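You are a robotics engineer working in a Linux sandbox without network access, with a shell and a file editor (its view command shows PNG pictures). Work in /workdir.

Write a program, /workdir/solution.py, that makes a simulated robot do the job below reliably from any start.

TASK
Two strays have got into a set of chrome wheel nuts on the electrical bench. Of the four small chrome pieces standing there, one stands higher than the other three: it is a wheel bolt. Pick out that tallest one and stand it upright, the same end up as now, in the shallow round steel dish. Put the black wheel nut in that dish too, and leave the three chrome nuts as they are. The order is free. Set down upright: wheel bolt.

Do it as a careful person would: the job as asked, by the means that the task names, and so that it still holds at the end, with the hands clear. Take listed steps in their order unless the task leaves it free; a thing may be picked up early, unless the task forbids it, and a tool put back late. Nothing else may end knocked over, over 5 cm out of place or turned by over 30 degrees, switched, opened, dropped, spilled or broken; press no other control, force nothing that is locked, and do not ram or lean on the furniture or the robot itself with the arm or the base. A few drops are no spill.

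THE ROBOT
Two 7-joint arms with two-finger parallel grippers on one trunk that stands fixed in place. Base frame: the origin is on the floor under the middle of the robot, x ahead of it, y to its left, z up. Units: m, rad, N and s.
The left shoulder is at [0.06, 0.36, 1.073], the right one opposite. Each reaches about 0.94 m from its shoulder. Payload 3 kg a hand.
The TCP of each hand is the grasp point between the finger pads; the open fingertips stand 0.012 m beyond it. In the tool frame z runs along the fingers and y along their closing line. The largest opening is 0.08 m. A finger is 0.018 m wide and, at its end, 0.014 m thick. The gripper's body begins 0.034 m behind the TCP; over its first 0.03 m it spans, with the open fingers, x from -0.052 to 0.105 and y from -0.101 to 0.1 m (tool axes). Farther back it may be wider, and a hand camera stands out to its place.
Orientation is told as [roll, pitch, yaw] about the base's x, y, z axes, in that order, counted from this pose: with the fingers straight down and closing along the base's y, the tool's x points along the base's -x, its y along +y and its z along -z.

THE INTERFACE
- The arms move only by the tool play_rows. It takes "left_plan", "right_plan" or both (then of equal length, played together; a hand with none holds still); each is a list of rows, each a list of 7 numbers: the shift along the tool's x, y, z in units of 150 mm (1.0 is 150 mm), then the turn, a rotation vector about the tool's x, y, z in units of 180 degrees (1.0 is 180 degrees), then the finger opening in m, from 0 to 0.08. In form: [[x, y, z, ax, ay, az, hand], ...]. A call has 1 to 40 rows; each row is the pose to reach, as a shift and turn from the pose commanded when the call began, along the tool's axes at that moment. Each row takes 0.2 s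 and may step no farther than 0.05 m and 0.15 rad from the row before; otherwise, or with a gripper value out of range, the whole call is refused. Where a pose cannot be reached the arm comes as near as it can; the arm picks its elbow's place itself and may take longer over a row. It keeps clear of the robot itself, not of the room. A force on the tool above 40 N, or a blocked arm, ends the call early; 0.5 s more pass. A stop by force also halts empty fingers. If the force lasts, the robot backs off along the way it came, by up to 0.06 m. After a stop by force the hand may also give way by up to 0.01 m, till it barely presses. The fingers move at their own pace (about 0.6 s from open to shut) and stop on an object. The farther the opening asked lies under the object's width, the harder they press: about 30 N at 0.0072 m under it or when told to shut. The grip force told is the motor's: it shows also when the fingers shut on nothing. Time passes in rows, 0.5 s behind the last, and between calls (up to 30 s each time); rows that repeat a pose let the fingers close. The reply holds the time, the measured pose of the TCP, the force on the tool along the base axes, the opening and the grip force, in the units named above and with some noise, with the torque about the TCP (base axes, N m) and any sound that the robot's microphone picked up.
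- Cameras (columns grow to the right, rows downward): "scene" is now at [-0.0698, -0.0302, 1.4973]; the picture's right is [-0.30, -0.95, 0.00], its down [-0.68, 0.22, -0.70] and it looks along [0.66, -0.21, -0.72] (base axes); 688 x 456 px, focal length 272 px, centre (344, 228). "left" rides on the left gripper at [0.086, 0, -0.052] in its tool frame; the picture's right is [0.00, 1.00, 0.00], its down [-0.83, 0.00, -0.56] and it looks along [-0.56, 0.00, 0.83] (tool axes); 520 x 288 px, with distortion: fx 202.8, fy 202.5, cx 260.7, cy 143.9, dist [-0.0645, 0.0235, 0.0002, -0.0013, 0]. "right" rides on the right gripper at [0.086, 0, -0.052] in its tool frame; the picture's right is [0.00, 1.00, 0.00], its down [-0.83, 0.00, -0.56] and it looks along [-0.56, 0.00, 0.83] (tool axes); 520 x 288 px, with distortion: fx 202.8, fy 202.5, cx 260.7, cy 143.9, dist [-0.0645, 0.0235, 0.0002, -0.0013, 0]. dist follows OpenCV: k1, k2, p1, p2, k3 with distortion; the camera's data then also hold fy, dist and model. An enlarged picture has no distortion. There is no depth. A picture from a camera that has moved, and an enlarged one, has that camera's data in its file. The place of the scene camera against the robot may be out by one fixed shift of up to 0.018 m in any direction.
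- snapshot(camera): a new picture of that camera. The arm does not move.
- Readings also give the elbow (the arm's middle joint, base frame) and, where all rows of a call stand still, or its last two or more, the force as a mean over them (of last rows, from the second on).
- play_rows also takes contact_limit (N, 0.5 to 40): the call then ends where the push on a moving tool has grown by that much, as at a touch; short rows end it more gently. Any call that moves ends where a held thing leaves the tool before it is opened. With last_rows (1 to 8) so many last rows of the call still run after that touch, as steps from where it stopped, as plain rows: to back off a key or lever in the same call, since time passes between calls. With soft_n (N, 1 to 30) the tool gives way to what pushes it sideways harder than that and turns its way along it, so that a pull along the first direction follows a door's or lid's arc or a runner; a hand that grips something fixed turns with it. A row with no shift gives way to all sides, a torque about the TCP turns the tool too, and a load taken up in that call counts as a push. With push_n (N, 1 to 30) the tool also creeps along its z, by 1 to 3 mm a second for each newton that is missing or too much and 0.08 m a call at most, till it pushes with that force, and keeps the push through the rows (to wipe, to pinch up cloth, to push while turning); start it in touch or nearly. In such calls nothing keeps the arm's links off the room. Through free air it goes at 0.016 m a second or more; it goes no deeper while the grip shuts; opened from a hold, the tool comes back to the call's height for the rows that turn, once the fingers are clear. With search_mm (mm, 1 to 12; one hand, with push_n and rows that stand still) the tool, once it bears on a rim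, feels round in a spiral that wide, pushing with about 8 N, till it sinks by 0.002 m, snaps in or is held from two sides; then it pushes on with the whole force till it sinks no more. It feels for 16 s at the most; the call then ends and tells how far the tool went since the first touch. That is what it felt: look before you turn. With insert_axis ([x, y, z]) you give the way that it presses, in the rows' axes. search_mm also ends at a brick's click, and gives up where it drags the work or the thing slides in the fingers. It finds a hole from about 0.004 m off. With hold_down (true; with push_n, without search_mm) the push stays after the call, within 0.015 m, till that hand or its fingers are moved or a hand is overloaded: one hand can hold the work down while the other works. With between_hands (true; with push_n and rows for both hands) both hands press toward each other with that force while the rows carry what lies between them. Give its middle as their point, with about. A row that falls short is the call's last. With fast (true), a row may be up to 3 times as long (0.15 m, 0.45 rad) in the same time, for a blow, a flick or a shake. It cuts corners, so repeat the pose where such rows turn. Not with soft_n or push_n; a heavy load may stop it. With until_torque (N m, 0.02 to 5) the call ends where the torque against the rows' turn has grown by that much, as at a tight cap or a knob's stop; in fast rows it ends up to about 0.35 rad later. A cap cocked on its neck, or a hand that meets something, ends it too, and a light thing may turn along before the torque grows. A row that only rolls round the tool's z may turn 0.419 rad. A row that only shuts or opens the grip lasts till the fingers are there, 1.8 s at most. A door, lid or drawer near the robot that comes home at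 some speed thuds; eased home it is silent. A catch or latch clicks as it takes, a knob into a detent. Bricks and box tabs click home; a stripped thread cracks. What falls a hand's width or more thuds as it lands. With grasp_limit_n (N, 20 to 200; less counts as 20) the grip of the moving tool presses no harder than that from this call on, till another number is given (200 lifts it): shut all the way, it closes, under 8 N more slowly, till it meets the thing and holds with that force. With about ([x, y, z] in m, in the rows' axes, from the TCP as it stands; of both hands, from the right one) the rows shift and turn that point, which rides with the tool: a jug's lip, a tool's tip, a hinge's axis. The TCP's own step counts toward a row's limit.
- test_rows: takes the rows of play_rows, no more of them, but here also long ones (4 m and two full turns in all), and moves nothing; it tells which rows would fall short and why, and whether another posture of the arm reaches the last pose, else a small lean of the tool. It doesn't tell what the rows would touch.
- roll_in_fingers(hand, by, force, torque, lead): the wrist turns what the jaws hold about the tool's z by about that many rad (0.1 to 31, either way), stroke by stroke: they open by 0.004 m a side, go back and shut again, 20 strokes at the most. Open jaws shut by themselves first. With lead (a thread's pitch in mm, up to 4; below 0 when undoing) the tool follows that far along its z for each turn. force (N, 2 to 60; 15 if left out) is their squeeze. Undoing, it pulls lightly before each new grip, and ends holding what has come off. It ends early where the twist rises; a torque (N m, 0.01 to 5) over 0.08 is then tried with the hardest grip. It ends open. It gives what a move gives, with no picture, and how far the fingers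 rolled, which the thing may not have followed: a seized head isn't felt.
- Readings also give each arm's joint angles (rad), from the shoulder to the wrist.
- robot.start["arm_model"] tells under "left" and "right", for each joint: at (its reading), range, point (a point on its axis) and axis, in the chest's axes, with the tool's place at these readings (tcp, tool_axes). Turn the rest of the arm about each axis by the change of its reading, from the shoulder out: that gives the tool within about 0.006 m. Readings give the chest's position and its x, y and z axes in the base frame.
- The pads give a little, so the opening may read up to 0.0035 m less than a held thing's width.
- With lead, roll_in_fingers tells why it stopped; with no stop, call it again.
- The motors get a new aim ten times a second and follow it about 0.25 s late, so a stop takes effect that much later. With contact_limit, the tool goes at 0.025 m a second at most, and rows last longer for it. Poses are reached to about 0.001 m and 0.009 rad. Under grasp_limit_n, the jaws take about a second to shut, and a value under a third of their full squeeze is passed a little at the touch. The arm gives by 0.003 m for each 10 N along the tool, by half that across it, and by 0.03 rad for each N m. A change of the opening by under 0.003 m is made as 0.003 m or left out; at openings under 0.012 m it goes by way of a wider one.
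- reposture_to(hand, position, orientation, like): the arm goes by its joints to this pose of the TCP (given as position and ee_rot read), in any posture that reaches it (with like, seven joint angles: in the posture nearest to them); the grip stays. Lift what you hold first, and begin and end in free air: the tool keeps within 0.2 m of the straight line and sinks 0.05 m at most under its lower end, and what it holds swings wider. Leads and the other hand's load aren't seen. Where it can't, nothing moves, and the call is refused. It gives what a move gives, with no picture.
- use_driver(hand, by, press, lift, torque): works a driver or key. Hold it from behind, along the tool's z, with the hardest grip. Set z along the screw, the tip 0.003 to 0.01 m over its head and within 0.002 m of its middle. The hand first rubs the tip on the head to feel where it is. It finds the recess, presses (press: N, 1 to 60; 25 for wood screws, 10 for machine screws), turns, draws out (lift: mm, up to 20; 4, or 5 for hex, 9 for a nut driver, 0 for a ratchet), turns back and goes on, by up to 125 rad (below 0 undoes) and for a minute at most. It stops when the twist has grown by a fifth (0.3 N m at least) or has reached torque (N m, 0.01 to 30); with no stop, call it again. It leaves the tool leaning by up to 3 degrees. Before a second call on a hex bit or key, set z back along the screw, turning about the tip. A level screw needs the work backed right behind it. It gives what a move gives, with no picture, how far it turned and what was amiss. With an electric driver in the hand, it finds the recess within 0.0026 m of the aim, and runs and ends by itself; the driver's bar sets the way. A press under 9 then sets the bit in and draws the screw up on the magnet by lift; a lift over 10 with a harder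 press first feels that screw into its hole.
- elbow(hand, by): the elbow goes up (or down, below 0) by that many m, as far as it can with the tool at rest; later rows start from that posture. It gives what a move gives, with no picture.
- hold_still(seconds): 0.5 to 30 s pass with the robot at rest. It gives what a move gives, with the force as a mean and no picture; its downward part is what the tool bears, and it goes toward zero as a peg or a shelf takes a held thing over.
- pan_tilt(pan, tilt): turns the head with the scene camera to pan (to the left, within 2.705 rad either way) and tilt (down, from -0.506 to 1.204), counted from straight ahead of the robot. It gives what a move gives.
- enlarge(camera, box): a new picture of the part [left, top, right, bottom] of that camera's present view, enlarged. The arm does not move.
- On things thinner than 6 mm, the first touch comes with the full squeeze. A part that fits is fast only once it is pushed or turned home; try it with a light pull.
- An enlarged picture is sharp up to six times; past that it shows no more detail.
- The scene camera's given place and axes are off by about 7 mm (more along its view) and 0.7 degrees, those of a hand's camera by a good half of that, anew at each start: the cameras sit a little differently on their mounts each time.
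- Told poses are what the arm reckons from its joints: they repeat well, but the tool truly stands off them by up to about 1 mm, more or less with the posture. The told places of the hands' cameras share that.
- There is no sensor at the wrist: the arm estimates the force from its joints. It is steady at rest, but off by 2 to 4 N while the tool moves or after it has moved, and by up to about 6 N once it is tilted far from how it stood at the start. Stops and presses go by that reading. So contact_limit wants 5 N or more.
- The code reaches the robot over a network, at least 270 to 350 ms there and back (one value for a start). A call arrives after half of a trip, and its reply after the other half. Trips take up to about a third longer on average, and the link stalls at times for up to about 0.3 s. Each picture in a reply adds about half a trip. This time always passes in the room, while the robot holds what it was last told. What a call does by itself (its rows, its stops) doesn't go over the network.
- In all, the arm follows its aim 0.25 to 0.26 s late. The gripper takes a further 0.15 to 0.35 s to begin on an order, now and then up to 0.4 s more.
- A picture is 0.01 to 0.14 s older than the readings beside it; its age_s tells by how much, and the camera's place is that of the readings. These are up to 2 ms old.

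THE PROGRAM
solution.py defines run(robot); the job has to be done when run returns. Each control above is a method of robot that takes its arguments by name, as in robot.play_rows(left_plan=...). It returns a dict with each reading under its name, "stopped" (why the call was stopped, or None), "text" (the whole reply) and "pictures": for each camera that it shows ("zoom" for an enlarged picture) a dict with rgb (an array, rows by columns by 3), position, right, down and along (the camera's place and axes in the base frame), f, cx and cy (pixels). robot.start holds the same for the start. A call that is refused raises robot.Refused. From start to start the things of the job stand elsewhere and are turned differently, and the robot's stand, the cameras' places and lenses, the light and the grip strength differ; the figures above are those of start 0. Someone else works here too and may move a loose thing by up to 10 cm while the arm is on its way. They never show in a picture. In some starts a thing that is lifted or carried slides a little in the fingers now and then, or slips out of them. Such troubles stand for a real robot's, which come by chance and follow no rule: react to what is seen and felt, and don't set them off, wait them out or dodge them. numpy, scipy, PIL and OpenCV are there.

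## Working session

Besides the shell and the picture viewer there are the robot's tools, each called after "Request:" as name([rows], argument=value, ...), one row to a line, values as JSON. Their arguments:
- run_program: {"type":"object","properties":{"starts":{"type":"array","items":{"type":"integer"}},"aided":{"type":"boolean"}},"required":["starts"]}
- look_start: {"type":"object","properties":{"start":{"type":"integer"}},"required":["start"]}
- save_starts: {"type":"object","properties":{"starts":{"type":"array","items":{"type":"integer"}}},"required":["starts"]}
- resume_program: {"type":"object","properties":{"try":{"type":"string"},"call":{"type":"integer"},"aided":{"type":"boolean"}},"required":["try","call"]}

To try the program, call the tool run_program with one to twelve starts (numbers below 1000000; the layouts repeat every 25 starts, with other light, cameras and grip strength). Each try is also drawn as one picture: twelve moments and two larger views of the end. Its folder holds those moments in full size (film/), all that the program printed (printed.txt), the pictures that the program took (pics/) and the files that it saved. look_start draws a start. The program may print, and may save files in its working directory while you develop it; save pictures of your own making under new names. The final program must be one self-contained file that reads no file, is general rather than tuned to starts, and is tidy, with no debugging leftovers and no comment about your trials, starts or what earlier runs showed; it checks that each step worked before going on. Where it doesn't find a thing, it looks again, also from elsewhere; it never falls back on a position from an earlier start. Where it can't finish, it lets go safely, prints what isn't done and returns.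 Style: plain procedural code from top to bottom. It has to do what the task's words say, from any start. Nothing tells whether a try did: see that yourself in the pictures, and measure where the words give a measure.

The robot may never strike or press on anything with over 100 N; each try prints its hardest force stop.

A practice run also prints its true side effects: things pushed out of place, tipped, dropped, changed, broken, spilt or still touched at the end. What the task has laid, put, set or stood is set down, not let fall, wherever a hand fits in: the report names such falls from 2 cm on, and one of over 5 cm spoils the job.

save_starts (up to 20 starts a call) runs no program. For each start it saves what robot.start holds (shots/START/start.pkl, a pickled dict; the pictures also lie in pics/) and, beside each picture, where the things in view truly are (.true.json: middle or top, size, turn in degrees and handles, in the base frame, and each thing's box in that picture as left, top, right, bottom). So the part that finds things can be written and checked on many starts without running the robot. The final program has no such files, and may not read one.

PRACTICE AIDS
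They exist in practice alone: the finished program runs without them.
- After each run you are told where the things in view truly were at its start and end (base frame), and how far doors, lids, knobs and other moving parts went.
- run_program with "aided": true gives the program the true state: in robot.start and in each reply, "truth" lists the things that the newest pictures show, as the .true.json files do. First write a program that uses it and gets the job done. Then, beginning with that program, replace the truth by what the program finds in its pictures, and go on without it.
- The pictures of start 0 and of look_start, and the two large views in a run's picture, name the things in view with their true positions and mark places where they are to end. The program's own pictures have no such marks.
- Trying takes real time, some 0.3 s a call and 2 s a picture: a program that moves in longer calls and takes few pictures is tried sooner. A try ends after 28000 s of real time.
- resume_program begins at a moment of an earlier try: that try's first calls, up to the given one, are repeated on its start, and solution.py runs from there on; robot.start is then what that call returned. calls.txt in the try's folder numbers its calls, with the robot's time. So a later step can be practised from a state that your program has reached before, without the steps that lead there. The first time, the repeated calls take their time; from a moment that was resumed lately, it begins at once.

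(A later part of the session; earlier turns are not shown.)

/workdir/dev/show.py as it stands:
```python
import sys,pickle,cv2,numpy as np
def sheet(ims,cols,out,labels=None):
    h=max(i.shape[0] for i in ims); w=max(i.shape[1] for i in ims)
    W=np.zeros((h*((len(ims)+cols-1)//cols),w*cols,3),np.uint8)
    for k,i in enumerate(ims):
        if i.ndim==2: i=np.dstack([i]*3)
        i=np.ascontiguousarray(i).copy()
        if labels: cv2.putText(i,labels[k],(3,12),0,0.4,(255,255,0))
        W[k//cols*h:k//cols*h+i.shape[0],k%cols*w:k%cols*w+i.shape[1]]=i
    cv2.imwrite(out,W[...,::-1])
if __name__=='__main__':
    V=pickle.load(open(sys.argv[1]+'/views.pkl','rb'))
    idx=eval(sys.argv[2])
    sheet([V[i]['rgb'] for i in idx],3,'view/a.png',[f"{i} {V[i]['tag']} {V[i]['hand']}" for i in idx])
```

Request:
run_program(starts=[50,51,52,53,54,55,56,59,60,61])

```text
start 50: the program ran to its end; ended at 272 s after 160 calls; force stops 0; side effects: none; picture: runs/015_start50/film.png
truly, at the start (base frame, m): wheel bolt middle [0.778, -0.02, 0.884], turned 172.0 degrees; top dish top [0.892, 0.025, 0.874], turned -1.0 degrees; black wheel nut middle [0.759, -0.252, 0.875], turned 100.0 degrees; chrome wheel nut middle [0.711, 0.2, 0.875], turned 0.0 degrees; chrome wheel nut middle [0.711, 0.3, 0.875], turned 0.0 degrees; chrome wheel nut middle [0.711, 0.0, 0.875], turned 0.0 degrees; sooty spark plug middle [0.89, 0.2, 0.907], turned 0.0 degrees; new spark plug middle [0.89, 0.145, 0.907], turned 0.0 degrees; sooty spark plug middle [0.89, 0.255, 0.907], turned 0.0 degrees; spark plug stand middle [0.89, 0.2, 0.871], turned -90.0 degrees; steel parts dish middle [0.892, 0.025, 0.885], turned -1.0 degrees
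truly, at the end (base frame, m): wheel bolt middle [0.893, 0.042, 0.898], turned 140.0 degrees; top dish top [0.892, 0.025, 0.874], turned -1.0 degrees; black wheel nut middle [0.874, 0.018, 0.889], turned 124.0 degrees; rusty long bolt middle [0.79, 0.635, 0.87], turned -90.0 degrees; chrome wheel nut middle [0.711, 0.3, 0.875], turned 0.0 degrees; rusty long bolt middle [0.847, 0.635, 0.87], turned -84.0 degrees; red charger clip middle [0.885, -0.57, 0.871], turned -90.0 degrees; motorcycle battery middle [0.89, -0.7, 0.919], turned -90.0 degrees
truly, parts that move: blast guard turns from 0 (shut) to 100 (open) degrees: -0 at the start, -0 to -0 on the way, -0 at the end; grinder stop key slides from 0 (shut) to 4 (open) mm: -0 at the start, -0 to -0 on the way, -0 at the end; grinder wheels turns from 0 (shut) to 360 (open) degrees: 0 at the start, 0 to 0 on the way, 0 at the end; grinder start key slides from 0 (shut) to 4 (open) mm: -0 at the start, -0 to -0 on the way, -0 at the end; plug spark key slides from 0 (shut) to 4 (open) mm: -0 at the start, -0 to -0 on the way, -0 at the end; fluid tester probe slides from 0 (shut) to 70 (open) mm: 0 at the start, 0 to 0 on the way, 0 at the end; bulbs drawer slides from 0 (shut) to 374 (open) mm: 0 at the start, 0 to 0 on the way, 0 at the end; hand tools drawer slides from 0 (shut) to 374 (open) mm: 0 at the start, 0 to 0 on the way, 0 at the end

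start 51: the program ran to its end; ended at 289 s after 162 calls; force stops 0; side effects: none; picture: runs/015_start51/film.png
truly, at the start (base frame, m): wheel bolt middle [0.729, 0.293, 0.884], turned -117.0 degrees; top dish top [0.753, -0.17, 0.874], turned -148.0 degrees; black wheel nut middle [0.72, -0.328, 0.875], turned 143.0 degrees; chrome wheel nut middle [0.713, 0.15, 0.875], turned 0.0 degrees; chrome wheel nut middle [0.713, 0.25, 0.875], turned 0.0 degrees; steel parts dish middle [0.753, -0.17, 0.885], turned -148.0 degrees; chrome wheel nut middle [0.713, -0.05, 0.875], turned 0.0 degrees
truly, at the end (base frame, m): wheel bolt middle [0.73, -0.165, 0.898], turned 170.0 degrees; top dish top [0.753, -0.17, 0.874], turned -148.0 degrees; black wheel nut middle [0.765, -0.168, 0.889], turned 147.0 degrees; rusty long bolt middle [0.79, 0.585, 0.87], turned -90.0 degrees; rusty long bolt middle [0.847, 0.585, 0.87], turned -84.0 degrees; chrome wheel nut middle [0.713, 0.25, 0.875], turned 0.0 degrees; red charger clip middle [0.885, -0.62, 0.871], turned -90.0 degrees
truly, parts that move: blast guard turns from 0 (shut) to 100 (open) degrees: -0 at the start, -0 to -0 on the way, -0 at the end; grinder stop key slides from 0 (shut) to 4 (open) mm: -0 at the start, -0 to -0 on the way, -0 at the end; grinder wheels turns from 0 (shut) to 360 (open) degrees: 0 at the start, 0 to 0 on the way, 0 at the end; grinder start key slides from 0 (shut) to 4 (open) mm: -0 at the start, -0 to -0 on the way, -0 at the end; plug blast key slides from 0 (shut) to 4 (open) mm: -0 at the start, -0 to -0 on the way, -0 at the end; plug spark key slides from 0 (shut) to 4 (open) mm: -0 at the start, -0 to -0 on the way, -0 at the end; fluid tester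 probe slides from 0 (shut) to 70 (open) mm: 0 at the start, 0 to 0 on the way, 0 at the end; fluid test key slides from 0 (shut) to 4 (open) mm: -0 at the start, -0 to -0 on the way, -0 at the end

start 52: the program ran to its end; ended at 246 s after 143 calls; force stops 0; side effects: none; picture: runs/015_start52/film.png
truly, at the start (base frame, m): wheel bolt middle [0.77, 0.198, 0.884], turned 113.0 degrees; top dish top [0.77, 0.015, 0.874], turned 92.0 degrees; black wheel nut middle [0.736, -0.1, 0.875], turned 0.0 degrees; chrome wheel nut middle [0.677, 0.2, 0.875], turned 0.0 degrees; chrome wheel nut middle [0.677, 0.3, 0.875], turned 0.0 degrees; chrome wheel nut middle [0.677, 0.0, 0.875], turned 0.0 degrees; sooty spark plug middle [0.84, 0.2, 0.907], turned 0.0 degrees; sooty spark plug middle [0.84, 0.255, 0.907], turned 0.0 degrees; new spark plug middle [0.84, 0.145, 0.907], turned 0.0 degrees; brake fluid sample jar middle [0.86, -0.27, 0.915], turned -90.0 degrees; sample cup middle [0.84, -0.15, 0.89], turned 0.0 degrees; steel parts dish middle [0.77, 0.015, 0.885], turned 92.0 degrees; spark plug stand middle [0.84, 0.2, 0.871], turned -90.0 degrees
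truly, at the end (base frame, m): wheel bolt middle [0.746, 0.015, 0.898], turned 105.0 degrees; top dish top [0.77, 0.015, 0.874], turned 92.0 degrees; black wheel nut middle [0.781, 0.02, 0.889], turned 1.0 degrees; rusty long bolt middle [0.74, 0.635, 0.87], turned -90.0 degrees; chrome wheel nut middle [0.677, 0.3, 0.875], turned 0.0 degrees; rusty long bolt middle [0.797, 0.635, 0.87], turned -84.0 degrees; red charger clip middle [0.835, -0.57, 0.871], turned -90.0 degrees; motorcycle battery middle [0.84, -0.7, 0.919], turned -90.0 degrees; degreaser dab can middle [0.89, 0.41, 0.897], turned -90.0 degrees; chrome wheel nut middle [0.677, 0.2, 0.875], turned 0.0 degrees
truly, parts that move: blast guard turns from 0 (shut) to 100 (open) degrees: -0 at the start, -0 to -0 on the way, -0 at the end; grinder wheels turns from 0 (shut) to 360 (open) degrees: 0 at the start, 0 to 0 on the way, 0 at the end; grinder start key slides from 0 (shut) to 4 (open) mm: -0 at the start, -0 to -0 on the way, -0 at the end; grinder stop key slides from 0 (shut) to 4 (open) mm: -0 at the start, -0 to -0 on the way, -0 at the end; fluid tester probe slides from 0 (shut) to 70 (open) mm: 0 at the start, 0 to 0 on the way, 0 at the end; fluid test key slides from 0 (shut) to 4 (open) mm: -0 at the start, -0 to -0 on the way, -0 at the end; bulbs drawer slides from 0 (shut) to 374 (open) mm: 0 at the start, 0 to 0 on the way, 0 at the end; spark plugs drawer slides from 0 (shut) to 374 (open) mm: 0 at the start, 0 to 0 on the way, 0 at the end

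start 53: the program ran to its end; ended at 979 s after 555 calls; force stops 0; side effects: wheel bolt tipped; wheel bolt was let fall 5 cm into its place; picture: runs/015_start53/film.png
truly, at the start (base frame, m): wheel bolt middle [0.764, 0.062, 0.884], turned -74.0 degrees; top dish top [0.914, -0.03, 0.874], turned 86.0 degrees; black wheel nut middle [0.683, -0.303, 0.875], turned -19.0 degrees; chrome wheel nut middle [0.699, 0.2, 0.875], turned 0.0 degrees; sooty spark plug middle [0.79, 0.2, 0.907], turned 0.0 degrees; new spark plug middle [0.79, 0.145, 0.907], turned 0.0 degrees; sooty spark plug middle [0.79, 0.255, 0.907], turned 0.0 degrees; chrome wheel nut middle [0.699, 0.3, 0.875], turned 0.0 degrees; spark plug stand middle [0.79, 0.2, 0.871], turned -90.0 degrees; chrome wheel nut middle [0.699, 0.0, 0.875], turned 0.0 degrees; brake fluid sample jar middle [0.81, -0.27, 0.915], turned -90.0 degrees; blast guard middle [0.959, 0.28, 0.997], turned to -0.0 degrees (shut 0.0, open 100.0); red charger clip middle [0.785, -0.57, 0.871], turned -90.0 degrees; sample cup middle [0.79, -0.15, 0.89], turned 0.0 degrees; degreaser dab can middle [0.84, 0.41, 0.897], turned -90.0 degrees
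truly, at the end (base frame, m): wheel bolt middle [0.85, 0.023, 0.868], turned -99.0 degrees; top dish top [0.913, -0.03, 0.874], turned 88.0 degrees; black wheel nut middle [0.907, -0.042, 0.889], turned 21.0 degrees; rusty long bolt middle [0.69, 0.635, 0.87], turned -90.0 degrees; red charger clip middle [0.785, -0.57, 0.871], turned -90.0 degrees; rusty long bolt middle [0.747, 0.635, 0.87], turned -84.0 degrees; motorcycle battery middle [0.79, -0.7, 0.919], turned -90.0 degrees; degreaser dab can middle [0.84, 0.41, 0.897], turned -90.0 degrees; chrome wheel nut middle [0.699, 0.3, 0.875], turned 0.0 degrees; grinder stop key middle [0.883, 0.605, 0.905], slid to -0.0 (shut 0.0, open 0.004); grinder start key middle [0.883, 0.655, 0.905], slid to -0.0 (shut 0.0, open 0.004); grinder wheels middle [0.97, 0.63, 1.01], turned to 0.0 degrees (shut 0.0, open 360.0); brake fluid sample jar middle [0.81, -0.27, 0.915], turned -90.0 degrees; sooty spark plug middle [0.79, 0.255, 0.907], turned 0.0 degrees
truly, parts that move: blast guard turns from 0 (shut) to 100 (open) degrees: -0 at the start, -0 to -0 on the way, -0 at the end; plug blast key slides from 0 (shut) to 4 (open) mm: -0 at the start, -0 to -0 on the way, -0 at the end; grinder wheels turns from 0 (shut) to 360 (open) degrees: 0 at the start, 0 to 0 on the way, 0 at the end; grinder stop key slides from 0 (shut) to 4 (open) mm: -0 at the start, -0 to -0 on the way, -0 at the end; plug spark key slides from 0 (shut) to 4 (open) mm: -0 at the start, -0 to -0 on the way, -0 at the end; fluid tester probe slides from 0 (shut) to 70 (open) mm: 0 at the start, 0 to 0 on the way, 0 at the end; grinder start key slides from 0 (shut) to 4 (open) mm: -0 at the start, -0 to -0 on the way, -0 at the end; fluid test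 key slides from 0 (shut) to 4 (open) mm: -0 at the start, -0 to -0 on the way, -0 at the end
Not done: the wheel bolt was not seen set down in the dish as asked.

start 54: the program ran to its end; ended at 287 s after 162 calls; force stops 0; side effects: none; picture: runs/015_start54/film.png
truly, at the start (base frame, m): wheel bolt middle [0.76, 0.273, 0.884], turned -48.0 degrees; top dish top [0.821, -0.027, 0.874], turned 17.0 degrees; black wheel nut middle [0.763, 0.122, 0.875], turned -175.0 degrees; chrome wheel nut middle [0.7, 0.3, 0.875], turned 0.0 degrees; chrome wheel nut middle [0.7, 0.2, 0.875], turned 0.0 degrees; chrome wheel nut middle [0.7, 0.0, 0.875], turned 0.0 degrees
truly, at the end (base frame, m): wheel bolt middle [0.797, -0.027, 0.898], turned -66.0 degrees; top dish top [0.821, -0.027, 0.874], turned 17.0 degrees; black wheel nut middle [0.832, -0.027, 0.889], turned -180.0 degrees; rusty long bolt middle [0.79, 0.635, 0.87], turned -90.0 degrees; chrome wheel nut middle [0.7, 0.3, 0.875], turned 0.0 degrees; rusty long bolt middle [0.847, 0.635, 0.87], turned -84.0 degrees; red charger clip middle [0.885, -0.57, 0.871], turned -90.0 degrees; motorcycle battery middle [0.89, -0.7, 0.919], turned -90.0 degrees
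truly, parts that move: blast guard turns from 0 (shut) to 100 (open) degrees: -0 at the start, -0 to -0 on the way, -0 at the end; grinder stop key slides from 0 (shut) to 4 (open) mm: -0 at the start, -0 to -0 on the way, -0 at the end; grinder wheels turns from 0 (shut) to 360 (open) degrees: 0 at the start, 0 to 0 on the way, 0 at the end; grinder start key slides from 0 (shut) to 4 (open) mm: -0 at the start, -0 to -0 on the way, -0 at the end; fluid tester probe slides from 0 (shut) to 70 (open) mm: 0 at the start, 0 to 0 on the way, 0 at the end; fluid test key slides from 0 (shut) to 4 (open) mm: -0 at the start, -0 to -0 on the way, -0 at the end; bulbs drawer slides from 0 (shut) to 374 (open) mm: 0 at the start, 0 to 0 on the way, 0 at the end; spark plugs drawer slides from 0 (shut) to 374 (open) mm: 0 at the start, 0 to 0 on the way, 0 at the end

start 55: the program ran to its end; ended at 467 s after 253 calls; force stops 0; side effects: none; picture: runs/015_start55/film.png
truly, at the start (base frame, m): wheel bolt middle [0.644, -0.071, 0.884], turned 150.0 degrees; top dish top [0.763, -0.037, 0.874], turned -4.0 degrees; black wheel nut middle [0.612, -0.297, 0.875], turned 144.0 degrees; chrome wheel nut middle [0.67, 0.27, 0.875], turned 0.0 degrees; chrome wheel nut middle [0.67, 0.17, 0.875], turned 0.0 degrees; sooty spark plug middle [0.79, 0.2, 0.907], turned 0.0 degrees; sooty spark plug middle [0.79, 0.255, 0.907], turned 0.0 degrees; new spark plug middle [0.79, 0.145, 0.907], turned 0.0 degrees; spark plug stand middle [0.79, 0.2, 0.871], turned -90.0 degrees; blast guard middle [0.959, 0.28, 0.997], turned to -0.0 degrees (shut 0.0, open 100.0); degreaser dab can middle [0.84, 0.41, 0.897], turned -90.0 degrees; chrome wheel nut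 middle [0.67, -0.03, 0.875], turned 0.0 degrees; steel parts dish middle [0.763, -0.037, 0.885], turned -4.0 degrees
truly, at the end (base frame, m): wheel bolt middle [0.74, -0.043, 0.898], turned 133.0 degrees; top dish top [0.763, -0.037, 0.874], turned -4.0 degrees; black wheel nut middle [0.773, -0.038, 0.889], turned 135.0 degrees; rusty long bolt middle [0.69, 0.635, 0.87], turned -90.0 degrees; red charger clip middle [0.785, -0.57, 0.871], turned -90.0 degrees; rusty long bolt middle [0.747, 0.635, 0.87], turned -84.0 degrees; motorcycle battery middle [0.79, -0.7, 0.919], turned -90.0 degrees; degreaser dab can middle [0.84, 0.41, 0.897], turned -90.0 degrees; chrome wheel nut middle [0.67, 0.27, 0.875], turned 0.0 degrees; grinder stop key middle [0.883, 0.605, 0.905], slid to -0.0 (shut 0.0, open 0.004); grinder start key middle [0.883, 0.655, 0.905], slid to -0.0 (shut 0.0, open 0.004); grinder wheels middle [0.97, 0.63, 1.01], turned to 0.0 degrees (shut 0.0, open 360.0); brake fluid sample jar middle [0.81, -0.27, 0.915], turned -90.0 degrees; sooty spark plug middle [0.79, 0.255, 0.907], turned 0.0 degrees
truly, parts that move: blast guard turns from 0 (shut) to 100 (open) degrees: -0 at the start, -0 to -0 on the way, -0 at the end; grinder wheels turns from 0 (shut) to 360 (open) degrees: 0 at the start, 0 to 0 on the way, 0 at the end; grinder stop key slides from 0 (shut) to 4 (open) mm: -0 at the start, -0 to -0 on the way, -0 at the end; grinder start key slides from 0 (shut) to 4 (open) mm: -0 at the start, -0 to -0 on the way, -0 at the end; fluid tester probe slides from 0 (shut) to 70 (open) mm: 0 at the start, 0 to 0 on the way, 0 at the end; fluid test key slides from 0 (shut) to 4 (open) mm: -0 at the start, -0 to -0 on the way, -0 at the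 end; bulbs drawer slides from 0 (shut) to 374 (open) mm: 0 at the start, 0 to 0 on the way, 0 at the end; hand tools drawer slides from 0 (shut) to 374 (open) mm: 0 at the start, 0 to 0 on the way, 0 at the end

start 56: the program ran to its end; ended at 1001 s after 614 calls; force stops 0; side effects: wheel bolt tipped; wheel bolt was let fall 4 cm into its place; picture: runs/015_start56/film.png
truly, at the start (base frame, m): wheel bolt middle [0.811, 0.227, 0.884], turned -38.0 degrees; top dish top [0.916, 0.073, 0.874], turned 43.0 degrees; black wheel nut middle [0.796, -0.045, 0.875], turned 168.0 degrees; chrome wheel nut middle [0.77, 0.392, 0.875], turned 0.0 degrees; chrome wheel nut middle [0.77, 0.292, 0.875], turned 0.0 degrees; sooty spark plug middle [0.89, 0.305, 0.907], turned 0.0 degrees; sooty spark plug middle [0.89, 0.25, 0.907], turned 0.0 degrees; chrome wheel nut middle [0.77, 0.092, 0.875], turned 0.0 degrees; new spark plug middle [0.89, 0.195, 0.907], turned 0.0 degrees; spark plug stand middle [0.89, 0.25, 0.871], turned -90.0 degrees
truly, at the end (base frame, m): wheel bolt middle [0.846, 0.219, 0.87], turned -99.0 degrees; top dish top [0.916, 0.073, 0.874], turned 43.0 degrees; black wheel nut middle [0.901, 0.083, 0.889], turned 150.0 degrees; chrome wheel nut middle [0.77, 0.392, 0.875], turned 0.0 degrees; rusty long bolt middle [0.79, 0.685, 0.87], turned -90.0 degrees; motorcycle battery middle [0.89, -0.65, 0.919], turned -90.0 degrees; chrome wheel nut middle [0.77, 0.292, 0.875], turned 0.0 degrees; red charger clip middle [0.885, -0.52, 0.871], turned -90.0 degrees; rusty long bolt middle [0.847, 0.685, 0.87], turned -84.0 degrees; degreaser dab can middle [0.94, 0.46, 0.897], turned -90.0 degrees
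truly, parts that move: blast guard turns from 0 (shut) to 100 (open) degrees: -0 at the start, -0 to -0 on the way, -0 at the end; plug blast key slides from 0 (shut) to 4 (open) mm: -0 at the start, -0 to -0 on the way, -0 at the end; fluid tester probe slides from 0 (shut) to 70 (open) mm: 0 at the start, 0 to 0 on the way, 0 at the end; plug spark key slides from 0 (shut) to 4 (open) mm: -0 at the start, -0 to -0 on the way, -0 at the end; fluid test key slides from 0 (shut) to 4 (open) mm: -0 at the start, -0 to -0 on the way, -0 at the end; bulbs drawer slides from 0 (shut) to 374 (open) mm: 0 at the start, 0 to 0 on the way, 0 at the end; spark plugs drawer slides from 0 (shut) to 374 (open) mm: 0 at the start, 0 to 0 on the way, 0 at the end; grinder stop key slides from 0 (shut) to 4 (open) mm: -0 at the start, -0 to -0 on the way, -0 at the end
Not done: the wheel bolt was not seen set down in the dish as asked.

start 59: the program ran to its end; ended at 312 s after 168 calls; force stops 0; side effects: none; picture: runs/015_start59/film.png
truly, at the start (base frame, m): wheel bolt middle [0.68, 0.211, 0.884], turned 90.0 degrees; top dish top [0.822, -0.019, 0.874], turned 174.0 degrees; black wheel nut middle [0.692, -0.224, 0.875], turned 156.0 degrees; chrome wheel nut middle [0.653, 0.15, 0.875], turned 0.0 degrees; chrome wheel nut middle [0.653, 0.25, 0.875], turned 0.0 degrees; chrome wheel nut middle [0.653, -0.05, 0.875], turned 0.0 degrees
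truly, at the end (base frame, m): wheel bolt middle [0.798, -0.014, 0.898], turned 110.0 degrees; top dish top [0.822, -0.019, 0.874], turned 174.0 degrees; black wheel nut middle [0.833, -0.017, 0.889], turned 156.0 degrees; rusty long bolt middle [0.74, 0.585, 0.87], turned -90.0 degrees; rusty long bolt middle [0.797, 0.585, 0.87], turned -84.0 degrees; red charger clip middle [0.835, -0.62, 0.871], turned -90.0 degrees; chrome wheel nut middle [0.653, 0.25, 0.875], turned 0.0 degrees; motorcycle battery middle [0.84, -0.75, 0.919], turned -90.0 degrees; brake fluid sample jar middle [0.86, -0.32, 0.915], turned -90.0 degrees; grinder stop key middle [0.933, 0.555, 0.905], slid to -0.0 (shut 0.0, open 0.004); degreaser dab can middle [0.89, 0.36, 0.897], turned -90.0 degrees; grinder start key middle [0.933, 0.605, 0.905], slid to -0.0 (shut 0.0, open 0.004)
truly, parts that move: blast guard turns from 0 (shut) to 100 (open) degrees: -0 at the start, -0 to -0 on the way, -0 at the end; grinder stop key slides from 0 (shut) to 4 (open) mm: -0 at the start, -0 to -0 on the way, -0 at the end; grinder wheels turns from 0 (shut) to 360 (open) degrees: 0 at the start, 0 to 0 on the way, 0 at the end; grinder start key slides from 0 (shut) to 4 (open) mm: -0 at the start, -0 to -0 on the way, -0 at the end; plug spark key slides from 0 (shut) to 4 (open) mm: -0 at the start, -0 to -0 on the way, -0 at the end; fluid tester probe slides from 0 (shut) to 70 (open) mm: 0 at the start, 0 to 0 on the way, 0 at the end; fluid test key slides from 0 (shut) to 4 (open) mm: -0 at the start, -0 to -0 on the way, -0 at the end; bulbs drawer slides from 0 (shut) to 374 (open) mm: 0 at the start, 0 to 0 on the way, 0 at the end

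start 60: the program ran to its end; ended at 230 s after 137 calls; force stops 0; side effects: none; picture: runs/015_start60/film.png
truly, at the start (base frame, m): wheel bolt middle [0.652, 0.108, 0.884], turned 140.0 degrees; top dish top [0.799, -0.059, 0.874], turned 172.0 degrees; black wheel nut middle [0.613, -0.086, 0.875], turned -157.0 degrees; chrome wheel nut middle [0.67, 0.176, 0.875], turned 0.0 degrees; chrome wheel nut middle [0.67, 0.276, 0.875], turned 0.0 degrees; sooty spark plug middle [0.79, 0.205, 0.907], turned 0.0 degrees; sooty spark plug middle [0.79, 0.15, 0.907], turned 0.0 degrees; chrome wheel nut middle [0.67, -0.024, 0.875], turned 0.0 degrees; new spark plug middle [0.79, 0.095, 0.907], turned 0.0 degrees; spark plug stand middle [0.79, 0.15, 0.871], turned -90.0 degrees; blast guard middle [0.959, 0.23, 0.997], turned to -0.0 degrees (shut 0.0, open 100.0); sample cup middle [0.79, -0.2, 0.89], turned 0.0 degrees; degreaser dab can middle [0.84, 0.36, 0.897], turned -90.0 degrees; brake fluid sample jar middle [0.81, -0.32, 0.915], turned -90.0 degrees; steel parts dish middle [0.799, -0.059, 0.885], turned 172.0 degrees
truly, at the end (base frame, m): wheel bolt middle [0.783, -0.072, 0.898], turned 131.0 degrees; top dish top [0.799, -0.059, 0.874], turned 172.0 degrees; black wheel nut middle [0.812, -0.054, 0.889], turned -150.0 degrees; rusty long bolt middle [0.69, 0.585, 0.87], turned -90.0 degrees; rusty long bolt middle [0.747, 0.585, 0.87], turned -84.0 degrees; red charger clip middle [0.785, -0.62, 0.871], turned -90.0 degrees; grinder stop key middle [0.883, 0.555, 0.905], slid to -0.0 (shut 0.0, open 0.004); chrome wheel nut middle [0.67, 0.276, 0.875], turned 0.0 degrees; brake fluid sample jar middle [0.81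, -0.32, 0.915], turned -90.0 degrees; motorcycle battery middle [0.79, -0.75, 0.919], turned -90.0 degrees; grinder start key middle [0.883, 0.605, 0.905], slid to -0.0 (shut 0.0, open 0.004); degreaser dab can middle [0.84, 0.36, 0.897], turned -90.0 degrees; grinder wheels middle [0.97, 0.58, 1.01], turned to 0.0 degrees (shut 0.0, open 360.0)
truly, parts that move: blast guard turns from 0 (shut) to 100 (open) degrees: -0 at the start, -0 to -0 on the way, -0 at the end; grinder wheels turns from 0 (shut) to 360 (open) degrees: 0 at the start, 0 to 0 on the way, 0 at the end; plug blast key slides from 0 (shut) to 4 (open) mm: -0 at the start, -0 to -0 on the way, -0 at the end; grinder stop key slides from 0 (shut) to 4 (open) mm: -0 at the start, -0 to -0 on the way, -0 at the end; grinder start key slides from 0 (shut) to 4 (open) mm: -0 at the start, -0 to -0 on the way, -0 at the end; plug spark key slides from 0 (shut) to 4 (open) mm: -0 at the start, -0 to -0 on the way, -0 at the end; fluid tester probe slides from 0 (shut) to 70 (open) mm: 0 at the start, 0 to 0 on the way, 0 at the end; bulbs drawer slides from 0 (shut) to 374 (open) mm: 0 at the start, 0 to 0 on the way, 0 at the end

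start 61: the program ran to its end; ended at 246 s after 139 calls; force stops 0; side effects: none; picture: runs/015_start61/film.png
truly, at the start (base frame, m): wheel bolt middle [0.687, 0.246, 0.884], turned -6.0 degrees; top dish top [0.867, 0.024, 0.874], turned -84.0 degrees; black wheel nut middle [0.684, -0.133, 0.875], turned 131.0 degrees; chrome wheel nut middle [0.621, 0.25, 0.875], turned 0.0 degrees; sooty spark plug middle [0.79, 0.25, 0.907], turned 0.0 degrees; sooty spark plug middle [0.79, 0.305, 0.907], turned 0.0 degrees; new spark plug middle [0.79, 0.195, 0.907], turned 0.0 degrees; chrome wheel nut middle [0.621, 0.35, 0.875], turned 0.0 degrees; spark plug stand middle [0.79, 0.25, 0.871], turned -90.0 degrees; blast guard middle [0.959, 0.33, 0.997], turned to -0.0 degrees (shut 0.0, open 100.0); chrome wheel nut middle [0.621, 0.05, 0.875], turned 0.0 degrees; degreaser dab can middle [0.84, 0.46, 0.897], turned -90.0 degrees; brake fluid sample jar middle [0.81, -0.22, 0.915], turned -90.0 degrees; steel parts dish middle [0.867, 0.024, 0.885], turned -84.0 degrees; spark plug cleaner gauge needle middle [1.072, 0.257, 1.052], turned to -0.0 degrees (shut 0.0, open 270.0); sample cup middle [0.79, -0.1, 0.89], turned 0.0 degrees
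truly, at the end (base frame, m): wheel bolt middle [0.879, 0.025, 0.898], turned -61.0 degrees; top dish top [0.867, 0.024, 0.874], turned -84.0 degrees; black wheel nut middle [0.848, 0.029, 0.889], turned 141.0 degrees; chrome wheel nut middle [0.621, 0.35, 0.875], turned 0.0 degrees; motorcycle battery middle [0.79, -0.65, 0.919], turned -90.0 degrees; red charger clip middle [0.785, -0.52, 0.871], turned -90.0 degrees; rusty long bolt middle [0.69, 0.685, 0.87], turned -90.0 degrees; degreaser dab can middle [0.84, 0.46, 0.897], turned -90.0 degrees; rusty long bolt middle [0.747, 0.685, 0.87], turned -84.0 degrees; sooty spark plug middle [0.79, 0.305, 0.907], turned 0.0 degrees; chrome wheel nut middle [0.621, 0.25, 0.875], turned 0.0 degrees; grinder stop key middle [0.883, 0.655, 0.905], slid to -0.0 (shut 0.0, open 0.004); sooty spark plug middle [0.79, 0.25, 0.907], turned 0.0 degrees; grinder start key middle [0.883, 0.705, 0.905], slid to -0.0 (shut 0.0, open 0.004); grinder wheels middle [0.97, 0.68, 1.01], turned to 0.0 degrees (shut 0.0, open 360.0); black charger clip middle [0.785, -0.78, 0.871], turned -90.0 degrees
truly, parts that move: blast guard turns from 0 (shut) to 100 (open) degrees: -0 at the start, -0 to -0 on the way, -0 at the end; spark plug cleaner gauge needle turns from 0 (shut) to 270 (open) degrees: -0 at the start, -0 to -0 on the way, -0 at the end; plug blast key slides from 0 (shut) to 4 (open) mm: -0 at the start, -0 to -0 on the way, -0 at the end; plug spark key slides from 0 (shut) to 4 (open) mm: -0 at the start, -0 to -0 on the way, -0 at the end; fluid tester probe slides from 0 (shut) to 70 (open) mm: 0 at the start, 0 to 0 on the way, 0 at the end; grinder stop key slides from 0 (shut) to 4 (open) mm: -0 at the start,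 -0 to -0 on the way, -0 at the end; grinder start key slides from 0 (shut) to 4 (open) mm: -0 at the start, -0 to -0 on the way, -0 at the end; grinder wheels turns from 0 (shut) to 360 (open) degrees: 0 at the start, 0 to 0 on the way, 0 at the end
```

View /workdir/runs/015_start53/film.png

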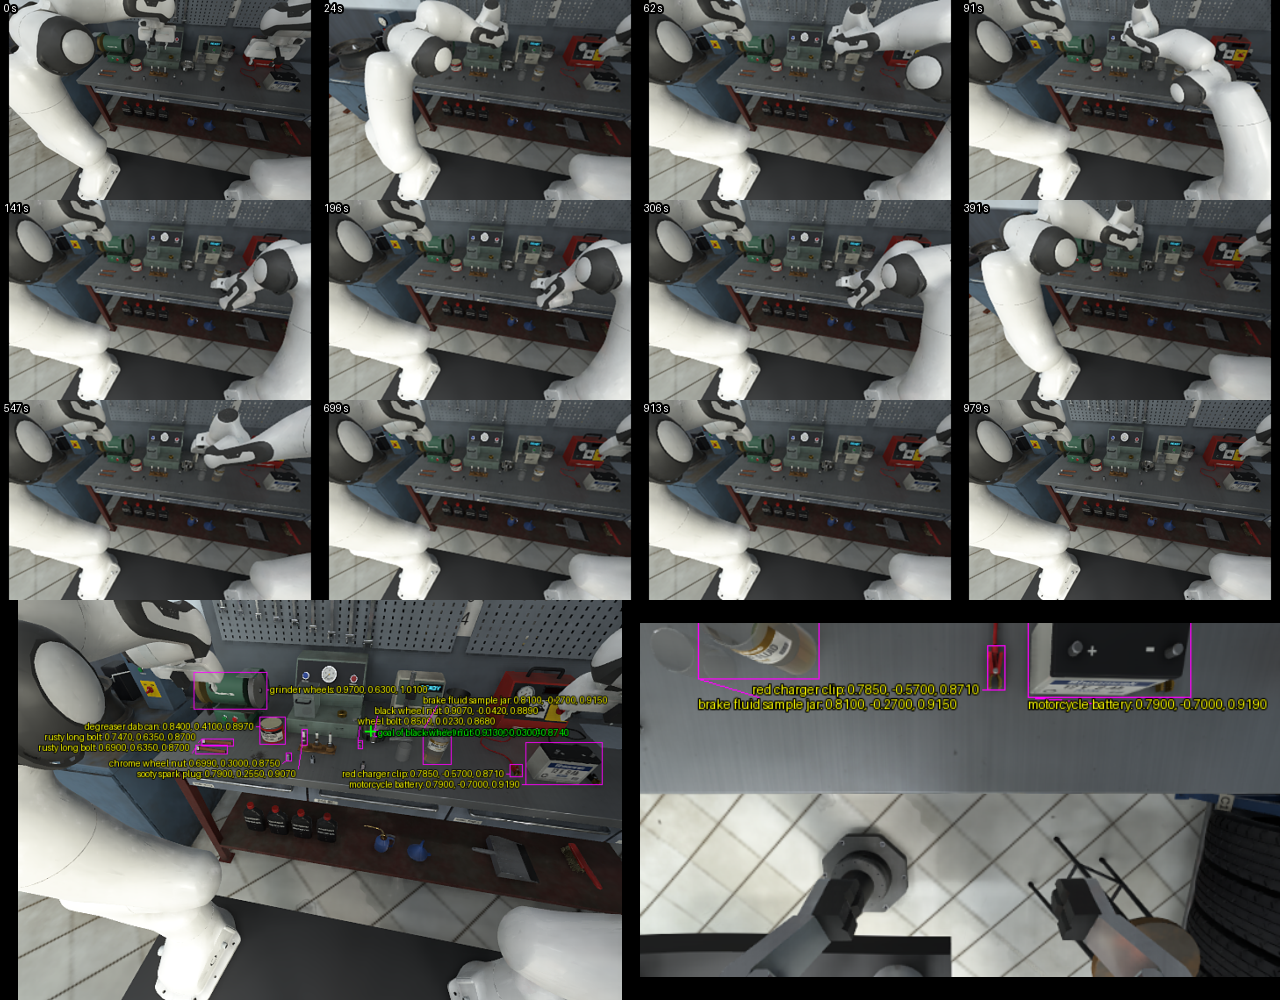

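```bash
cd /workdir && ls runs/015_start53 | head; cat runs/015_start53/printed.txt; grep -v "enlarge" runs/015_start53/calls.txt | sed -n 60,200p | cut -c1-260
```

```text
calls.txt
film
film.png
pics
printed.txt
solution.py
Not done: the wheel bolt was not seen set down in the dish as asked.
97 142.5 s play_rows
98 144.4 s play_rows
99 146.2 s play_rows
100 148.0 s play_rows
101 150.4 s reposture_to
102 152.7 s play_rows
104 155.1 s play_rows
106 157.3 s play_rows
108 174.8 s reposture_to
109 175.9 s play_rows
111 178.2 s play_rows
113 180.5 s play_rows
115 183.6 s reposture_to
116 184.6 s play_rows
117 184.9 s test_rows
118 187.3 s play_rows
120 189.5 s play_rows
121 193.5 s play_rows
123 195.6 s play_rows
124 197.6 s play_rows
125 199.3 s play_rows
126 201.1 s play_rows
127 202.9 s play_rows
128 205.3 s reposture_to
129 206.8 s play_rows
131 209.1 s play_rows
133 212.2 s play_rows
135 230.9 s reposture_to
136 232.6 s play_rows
138 234.9 s play_rows
140 237.2 s play_rows
142 240.2 s reposture_to
143 241.2 s play_rows
144 241.5 s test_rows
145 244.1 s play_rows
147 246.1 s play_rows
148 250.2 s play_rows
150 252.3 s play_rows
151 255.6 s play_rows
152 257.5 s play_rows
153 259.3 s play_rows
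154 261.1 s play_rows
155 262.6 s reposture_to
156 264.2 s play_rows
158 266.5 s play_rows
160 268.8 s play_rows
162 287.3 s reposture_to
163 288.4 s play_rows
165 290.8 s play_rows
167 293.1 s play_rows
169 296.4 s reposture_to
170 297.4 s play_rows
171 297.8 s test_rows
172 300.3 s play_rows
174 302.3 s play_rows
175 306.2 s play_rows
177 308.4 s play_rows
178 314.5 s play_rows
180 316.0 s play_rows
181 321.5 s play_rows
182 325.7 s play_rows
183 327.7 s play_rows
184 329.5 s play_rows
185 331.7 s play_rows
186 334.3 s reposture_to
187 336.8 s play_rows
189 339.2 s play_rows
191 341.4 s play_rows
193 350.4 s reposture_to
194 351.4 s play_rows
195 351.7 s test_rows
196 354.2 s play_rows
198 356.4 s play_rows
199 360.1 s play_rows
201 362.3 s play_rows
202 364.8 s play_rows
203 366.4 s play_rows
204 368.2 s play_rows
205 369.9 s play_rows
206 371.4 s reposture_to
207 373.1 s play_rows
209 375.5 s play_rows
211 377.8 s play_rows
213 387.8 s reposture_to
214 388.8 s play_rows
215 391.0 s reposture_to
216 392.1 s play_rows
218 394.4 s play_rows
220 396.8 s play_rows
222 419.3 s reposture_to
223 421.1 s play_rows
225 423.5 s play_rows
227 426.1 s play_rows
229 430.7 s reposture_to
230 431.7 s play_rows
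232 433.4 s play_rows
234 435.1 s play_rows
236 438.8 s reposture_to
237 439.9 s play_rows
239 441.6 s play_rows
241 444.1 s play_rows
243 447.1 s reposture_to
244 448.1 s play_rows
246 450.1 s play_rows
248 451.7 s play_rows
250 455.0 s reposture_to
251 456.0 s play_rows
253 457.8 s play_rows
255 459.6 s play_rows
257 462.7 s reposture_to
258 463.7 s play_rows
259 465.5 s reposture_to
260 466.5 s play_rows
262 468.2 s play_rows
264 470.1 s play_rows
266 474.0 s reposture_to
267 475.7 s play_rows
269 477.4 s play_rows
271 479.2 s play_rows
273 482.6 s reposture_to
274 483.7 s play_rows
276 485.4 s play_rows
278 487.3 s play_rows
280 491.1 s reposture_to
281 492.2 s play_rows
283 494.0 s play_rows
285 495.7 s play_rows
287 502.8 s reposture_to
288 503.9 s play_rows
290 506.2 s play_rows
292 508.7 s play_rows
294 519.6 s reposture_to
295 520.5 s play_rows
296 523.0 s reposture_to
297 524.0 s play_rows
299 526.5 s play_rows
301 528.8 s play_rows
303 532.0 s reposture_to
304 533.0 s play_rows
306 536.0 s play_rows
308 538.4 s play_rows
```

```bash
cd /workdir && cat dev/wrap.py dev/off.py dev/build.sh dev/brief.sh; ls dev /tmp/*.py
```

```text
# ================= practice wrapper =================
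import pickle as _pk, time as _tm, traceback as _tb
_LOG = open('log.txt', 'w'); _V = []; _T = {}; _E = []
_OPT = globals().get('_OPT', {})
def _log(*a): print(f"{readings.get('clock',0):6.1f}", *a, file=_LOG, flush=True)
def _f(t): return None if t is None else f"{t['kind']}@{np.round(t['spot'],4).tolist()} ax{np.round(t['axis'],2).tolist()} s{t['score']:.2f}"
class _Proxy:
    def __init__(s, r): s.r = r; s.start = r.start; s.Refused = r.Refused
    def __getattr__(s, n):
        def call(**k):
            try: z = getattr(s.r, n)(**k)
            except s.Refused as e: _log('   REFUSED', n, str(e)[:200]); raise
            if n == 'reposture_to' and _OPT.get('joints'): _log('   repo', np.round(k['like'], 2).tolist(), z[k['hand'] + '_joint angles'])
            if z.get('stopped'): _log('   STOP', z['stopped'][:90])
            if n == 'test_rows' and 'short' in z['text']: _log('   TEST', z['text'][:200])
            if n == 'enlarge':
                h = k['camera']; _V.append(dict(tag=_T.get('tag'), hand=h, cam={a: b for a, b in z['pictures']['zoom'].items() if a != 'rgb'}, rgb=z['pictures']['zoom']['rgb'], pose=measured(h), gap=readings[h + '_finger_gap'], truth=z.get('truth'), shift=cameras[h]['shift'], box=k['box']))
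                for t in z.get('truth') or []:
                    if t['name'] in ('wheel bolt', 'black wheel nut', 'top dish'):
                        new = (t.get('centre', t.get('top')), t.get('tilt'))
                        if _T.get(t['name']) != new: _log('   truth', len(_V) - 1, t['name'], new)
                        _T[t['name']] = new
            return z
        return call
def _watch(name, show):
    fn = globals()[name]
    def w(*a, **k):
        old = _T.get('tag'); t = _tm.process_time()
        if name in ('survey', 'inspect_dish', 'pick_up', 'transfer', 'calibrate', 'search_near', 'confirm'): _T['tag'] = name
        r = fn(*a, **k); _T['tag'] = old
        m = show(r, *a, **k)
        if m: _log(name, m, f"[{_tm.process_time()-t:.1f}s v{len(_V)-1}]")
        return r
    globals()[name] = w
def _scene(r, *a):
    if r is None: return 'NONE'
    _E.append(dict(r, field=None, strays=dict(r['strays']), H=((r['field'] < 0) * np.arange(56)).max(2).astype('u1')))
    return f"{_f(r['dish'])} front {r['front']:.3f} | " + ' | '.join(_f(t) for t in r['strays'].values())
_watch('survey', _scene)
_watch('calibrate', lambda r, rb, h: f"{h} {np.round(cameras[h]['shift']*1000,1)} {cameras[h]['calibrated']}")
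_watch('candidates', lambda r, v, k, s, *a: f"{len(s)} seeds: " + ' | '.join(_f(t) for t in r[:3]) if len(s) > 1 else None)
_watch('identify', lambda r, v, k, s, t: (_f(r) + f' shade {np.round(shade(v, r), 2).tolist()}' + f" asnut {refine(v, dict(r, kind='nut', axis=UP), 0.014)['score']:.2f}") if r else 'none ' + k)
_watch('inspect_dish', lambda r, *a: str(_f(r[0])))
_watch('refine', lambda r, v, t, s: _f(r) + f" moved {1000*apart(r['spot'],t['spot']):.1f}" if len(v) == 1 else None)
def _plan(r, rb, sc, p):
    if r is None: return 'NONE ' + _f(p)
    k = p['kind']; h = hold_of(p, r['pick'], r['endwise'])
    c = [1000 * clearance(sc, r['hand'], q[None], k, h['width'] + m, hh)[0] for q, m, hh in ((r['pick'], APPROACH_MARGIN, None), (r['place'], RELEASE_MARGIN, h))]
    return f"{k} {r['aim']} {r['hand']} cost {r['cost']:.2f} short {r['short']} end {r['endwise']} pick {np.round(r['pick'],3).tolist()} place {np.round(r['place'],3).tolist()} room {c[0]:.1f} {c[1]:.1f}"
_watch('choose_plan', _plan)
_watch('route', lambda r, *a: f"{len(r)} rows z " + ' '.join(f"{1000*(z-BENCH):.0f}" for z in r[::3, 2]))
_watch('follow', lambda r, rb, h, g, gap, **k: None if r else f"FAIL {h} miss {np.round(pose_now(h)-g[-1],4).tolist()} gap {readings[h+'_finger_gap']} F {readings[h+'_wrist_force']} {k} J {readings[h+'_joint angles'] if not readings['stopped'] else ''}")
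_watch('set_fingers', lambda r, rb, h, g: f"{g:.3f} -> {r}")
_watch('pick_up', lambda r, *a: 'ok' if r is not None else 'NONE')
_watch('lower', lambda r, rb, h, p, past: f"{r} dz {1000*(pose_now(h)[2]-p[2]):.1f} F {readings[h+'_wrist_force']}")
_watch('transfer', lambda r, *a: str(r))
_watch('look_again', lambda r, *a: str(r))
globals().update(_OPT.get('set', {}))
_watch('search_near', lambda r, *a: str(_f(r)))
_watch('confirm', lambda r, *a: None)
_run = run
def run(robot):
    try:
        _run(_Proxy(robot))
    except Exception:
        _log(_tb.format_exc()); print('EXCEPTION', _tb.format_exc()[-400:])
    finally:
        _log('END'); _pk.dump([dict(v, rgb=cv2.imencode('.jpg', v['rgb'], [cv2.IMWRITE_JPEG_QUALITY, 98])[1]) for v in _V], open('views.pkl', 'wb')); _pk.dump(_E, open('scenes.pkl', 'wb'))
import sys,time,pickle,glob; sys.path.insert(0,'dev')
import numpy as np, cv2, core as C
from show import sheet
from scipy import ndimage
from scipy.spatial.transform import Rotation as Rot
class Fake:
    def enlarge(s,**k): return {'pictures':{'zoom':dict(s.d['cam'],rgb=s.d['rgb'])}}
def view(d):
    h=d['hand']; p,R=d['pose']
    C.readings.update({h+'_position':p,h+'_ee_rot':Rot.from_matrix(R@C.FINGERS_DOWN).as_euler('xyz'),h+'_finger_gap':d['gap']})
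    C.cameras[h]=dict(shift=d['shift']); f=Fake(); f.d=d
    return C.picture(f,h,[0,0,1,1])
def load(run):
    V=pickle.load(open(f'runs/{run}/views.pkl','rb'))
    for d in V:
        if d['rgb'].ndim<3: d['rgb']=cv2.imdecode(d['rgb'],1)
    return V
def tr(d,name): return [t for t in d['truth'] or [] if t['name']==name]
def hm(H,k=3):
    c=cv2.applyColorMap(np.clip(H/0.2*255,0,255).astype('u1'),cv2.COLORMAP_TURBO)[...,::-1]*(H>0)[...,None]
    return cv2.resize(c[::-1,::-1].astype('u1'),None,fx=k,fy=k,interpolation=cv2.INTER_NEAREST)
def fmt(t): return None if t is None else f"{t['kind']}@{np.round(t['spot'],4).tolist()} ax{np.round(t['axis'],2).tolist()} s{t['score']:.2f}"
#!/bin/bash
cd /workdir; (cat dev/core.py; [ -n "$1" ] && echo "_OPT = $1"; cat dev/wrap.py; [ -n "$2" ] && cat $2) > solution.py; python3 -m py_compile solution.py && rm -rf __pycache__
#!/bin/bash
for d in "$@"; do echo "== $d"; grep -E "choose_plan|left the tool|lower|pick_up NONE|look_again False|REFUSED|TEST|Error|FORCED|drag|search_near None|calibrate.*False|identify (nut|bolt).*ax\[[^]]*, -|truth [0-9]{2,}.*, ([0-9]{2,})\)|above|block|survey NONE" $d/log.txt | sed -E 's/ ax\[0.0, 0.0, 1.0\]//g; s/ \[[0-9.]+s v([0-9]+)\]/ v\1/; s/STOP stopped in //; s/; the commanded.*//; s/ short 0.0//; s/ end 0.0//; s/pick \[.*, (.*)\] place \[.*, (.*)\] room/L \1 \2 room/;  s/ shade.*//; s/ F \[.*//; s/^ *[0-9.]+ +//; s/choose_plan //; s/identify /id /; s/: the held thing left the tool/ SLIP/; s/FORCED DROP (\w+).*/DROP \1/; s/, 0.86\]/]/; s/ cost [0-9.]+//' | tr '\n' '|' | cut -c1-${W:-1500}; echo; done
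/tmp/a1.py
/tmp/a2.py
/tmp/a3.py
/tmp/a4.py
/tmp/a5.py
/tmp/a6.py
/tmp/a7.py
/tmp/a8.py
/tmp/a9.py
/tmp/c.py
/tmp/f.py
/tmp/grid.py
/tmp/h.py
/tmp/lying.py
/tmp/opt.py
/tmp/p1.py
/tmp/p2.py
/tmp/p3.py
/tmp/s2.py
/tmp/s3.py
/tmp/st.py
/tmp/sum.py
/tmp/t1.py
/tmp/x_shape.py

dev:
aided1.py
brief.sh
build.sh
core.py
core_v1.py
lib0.py
mont.py
off.py
show.py
t1.py
vis.py
wrap.py
x_drop.py
```

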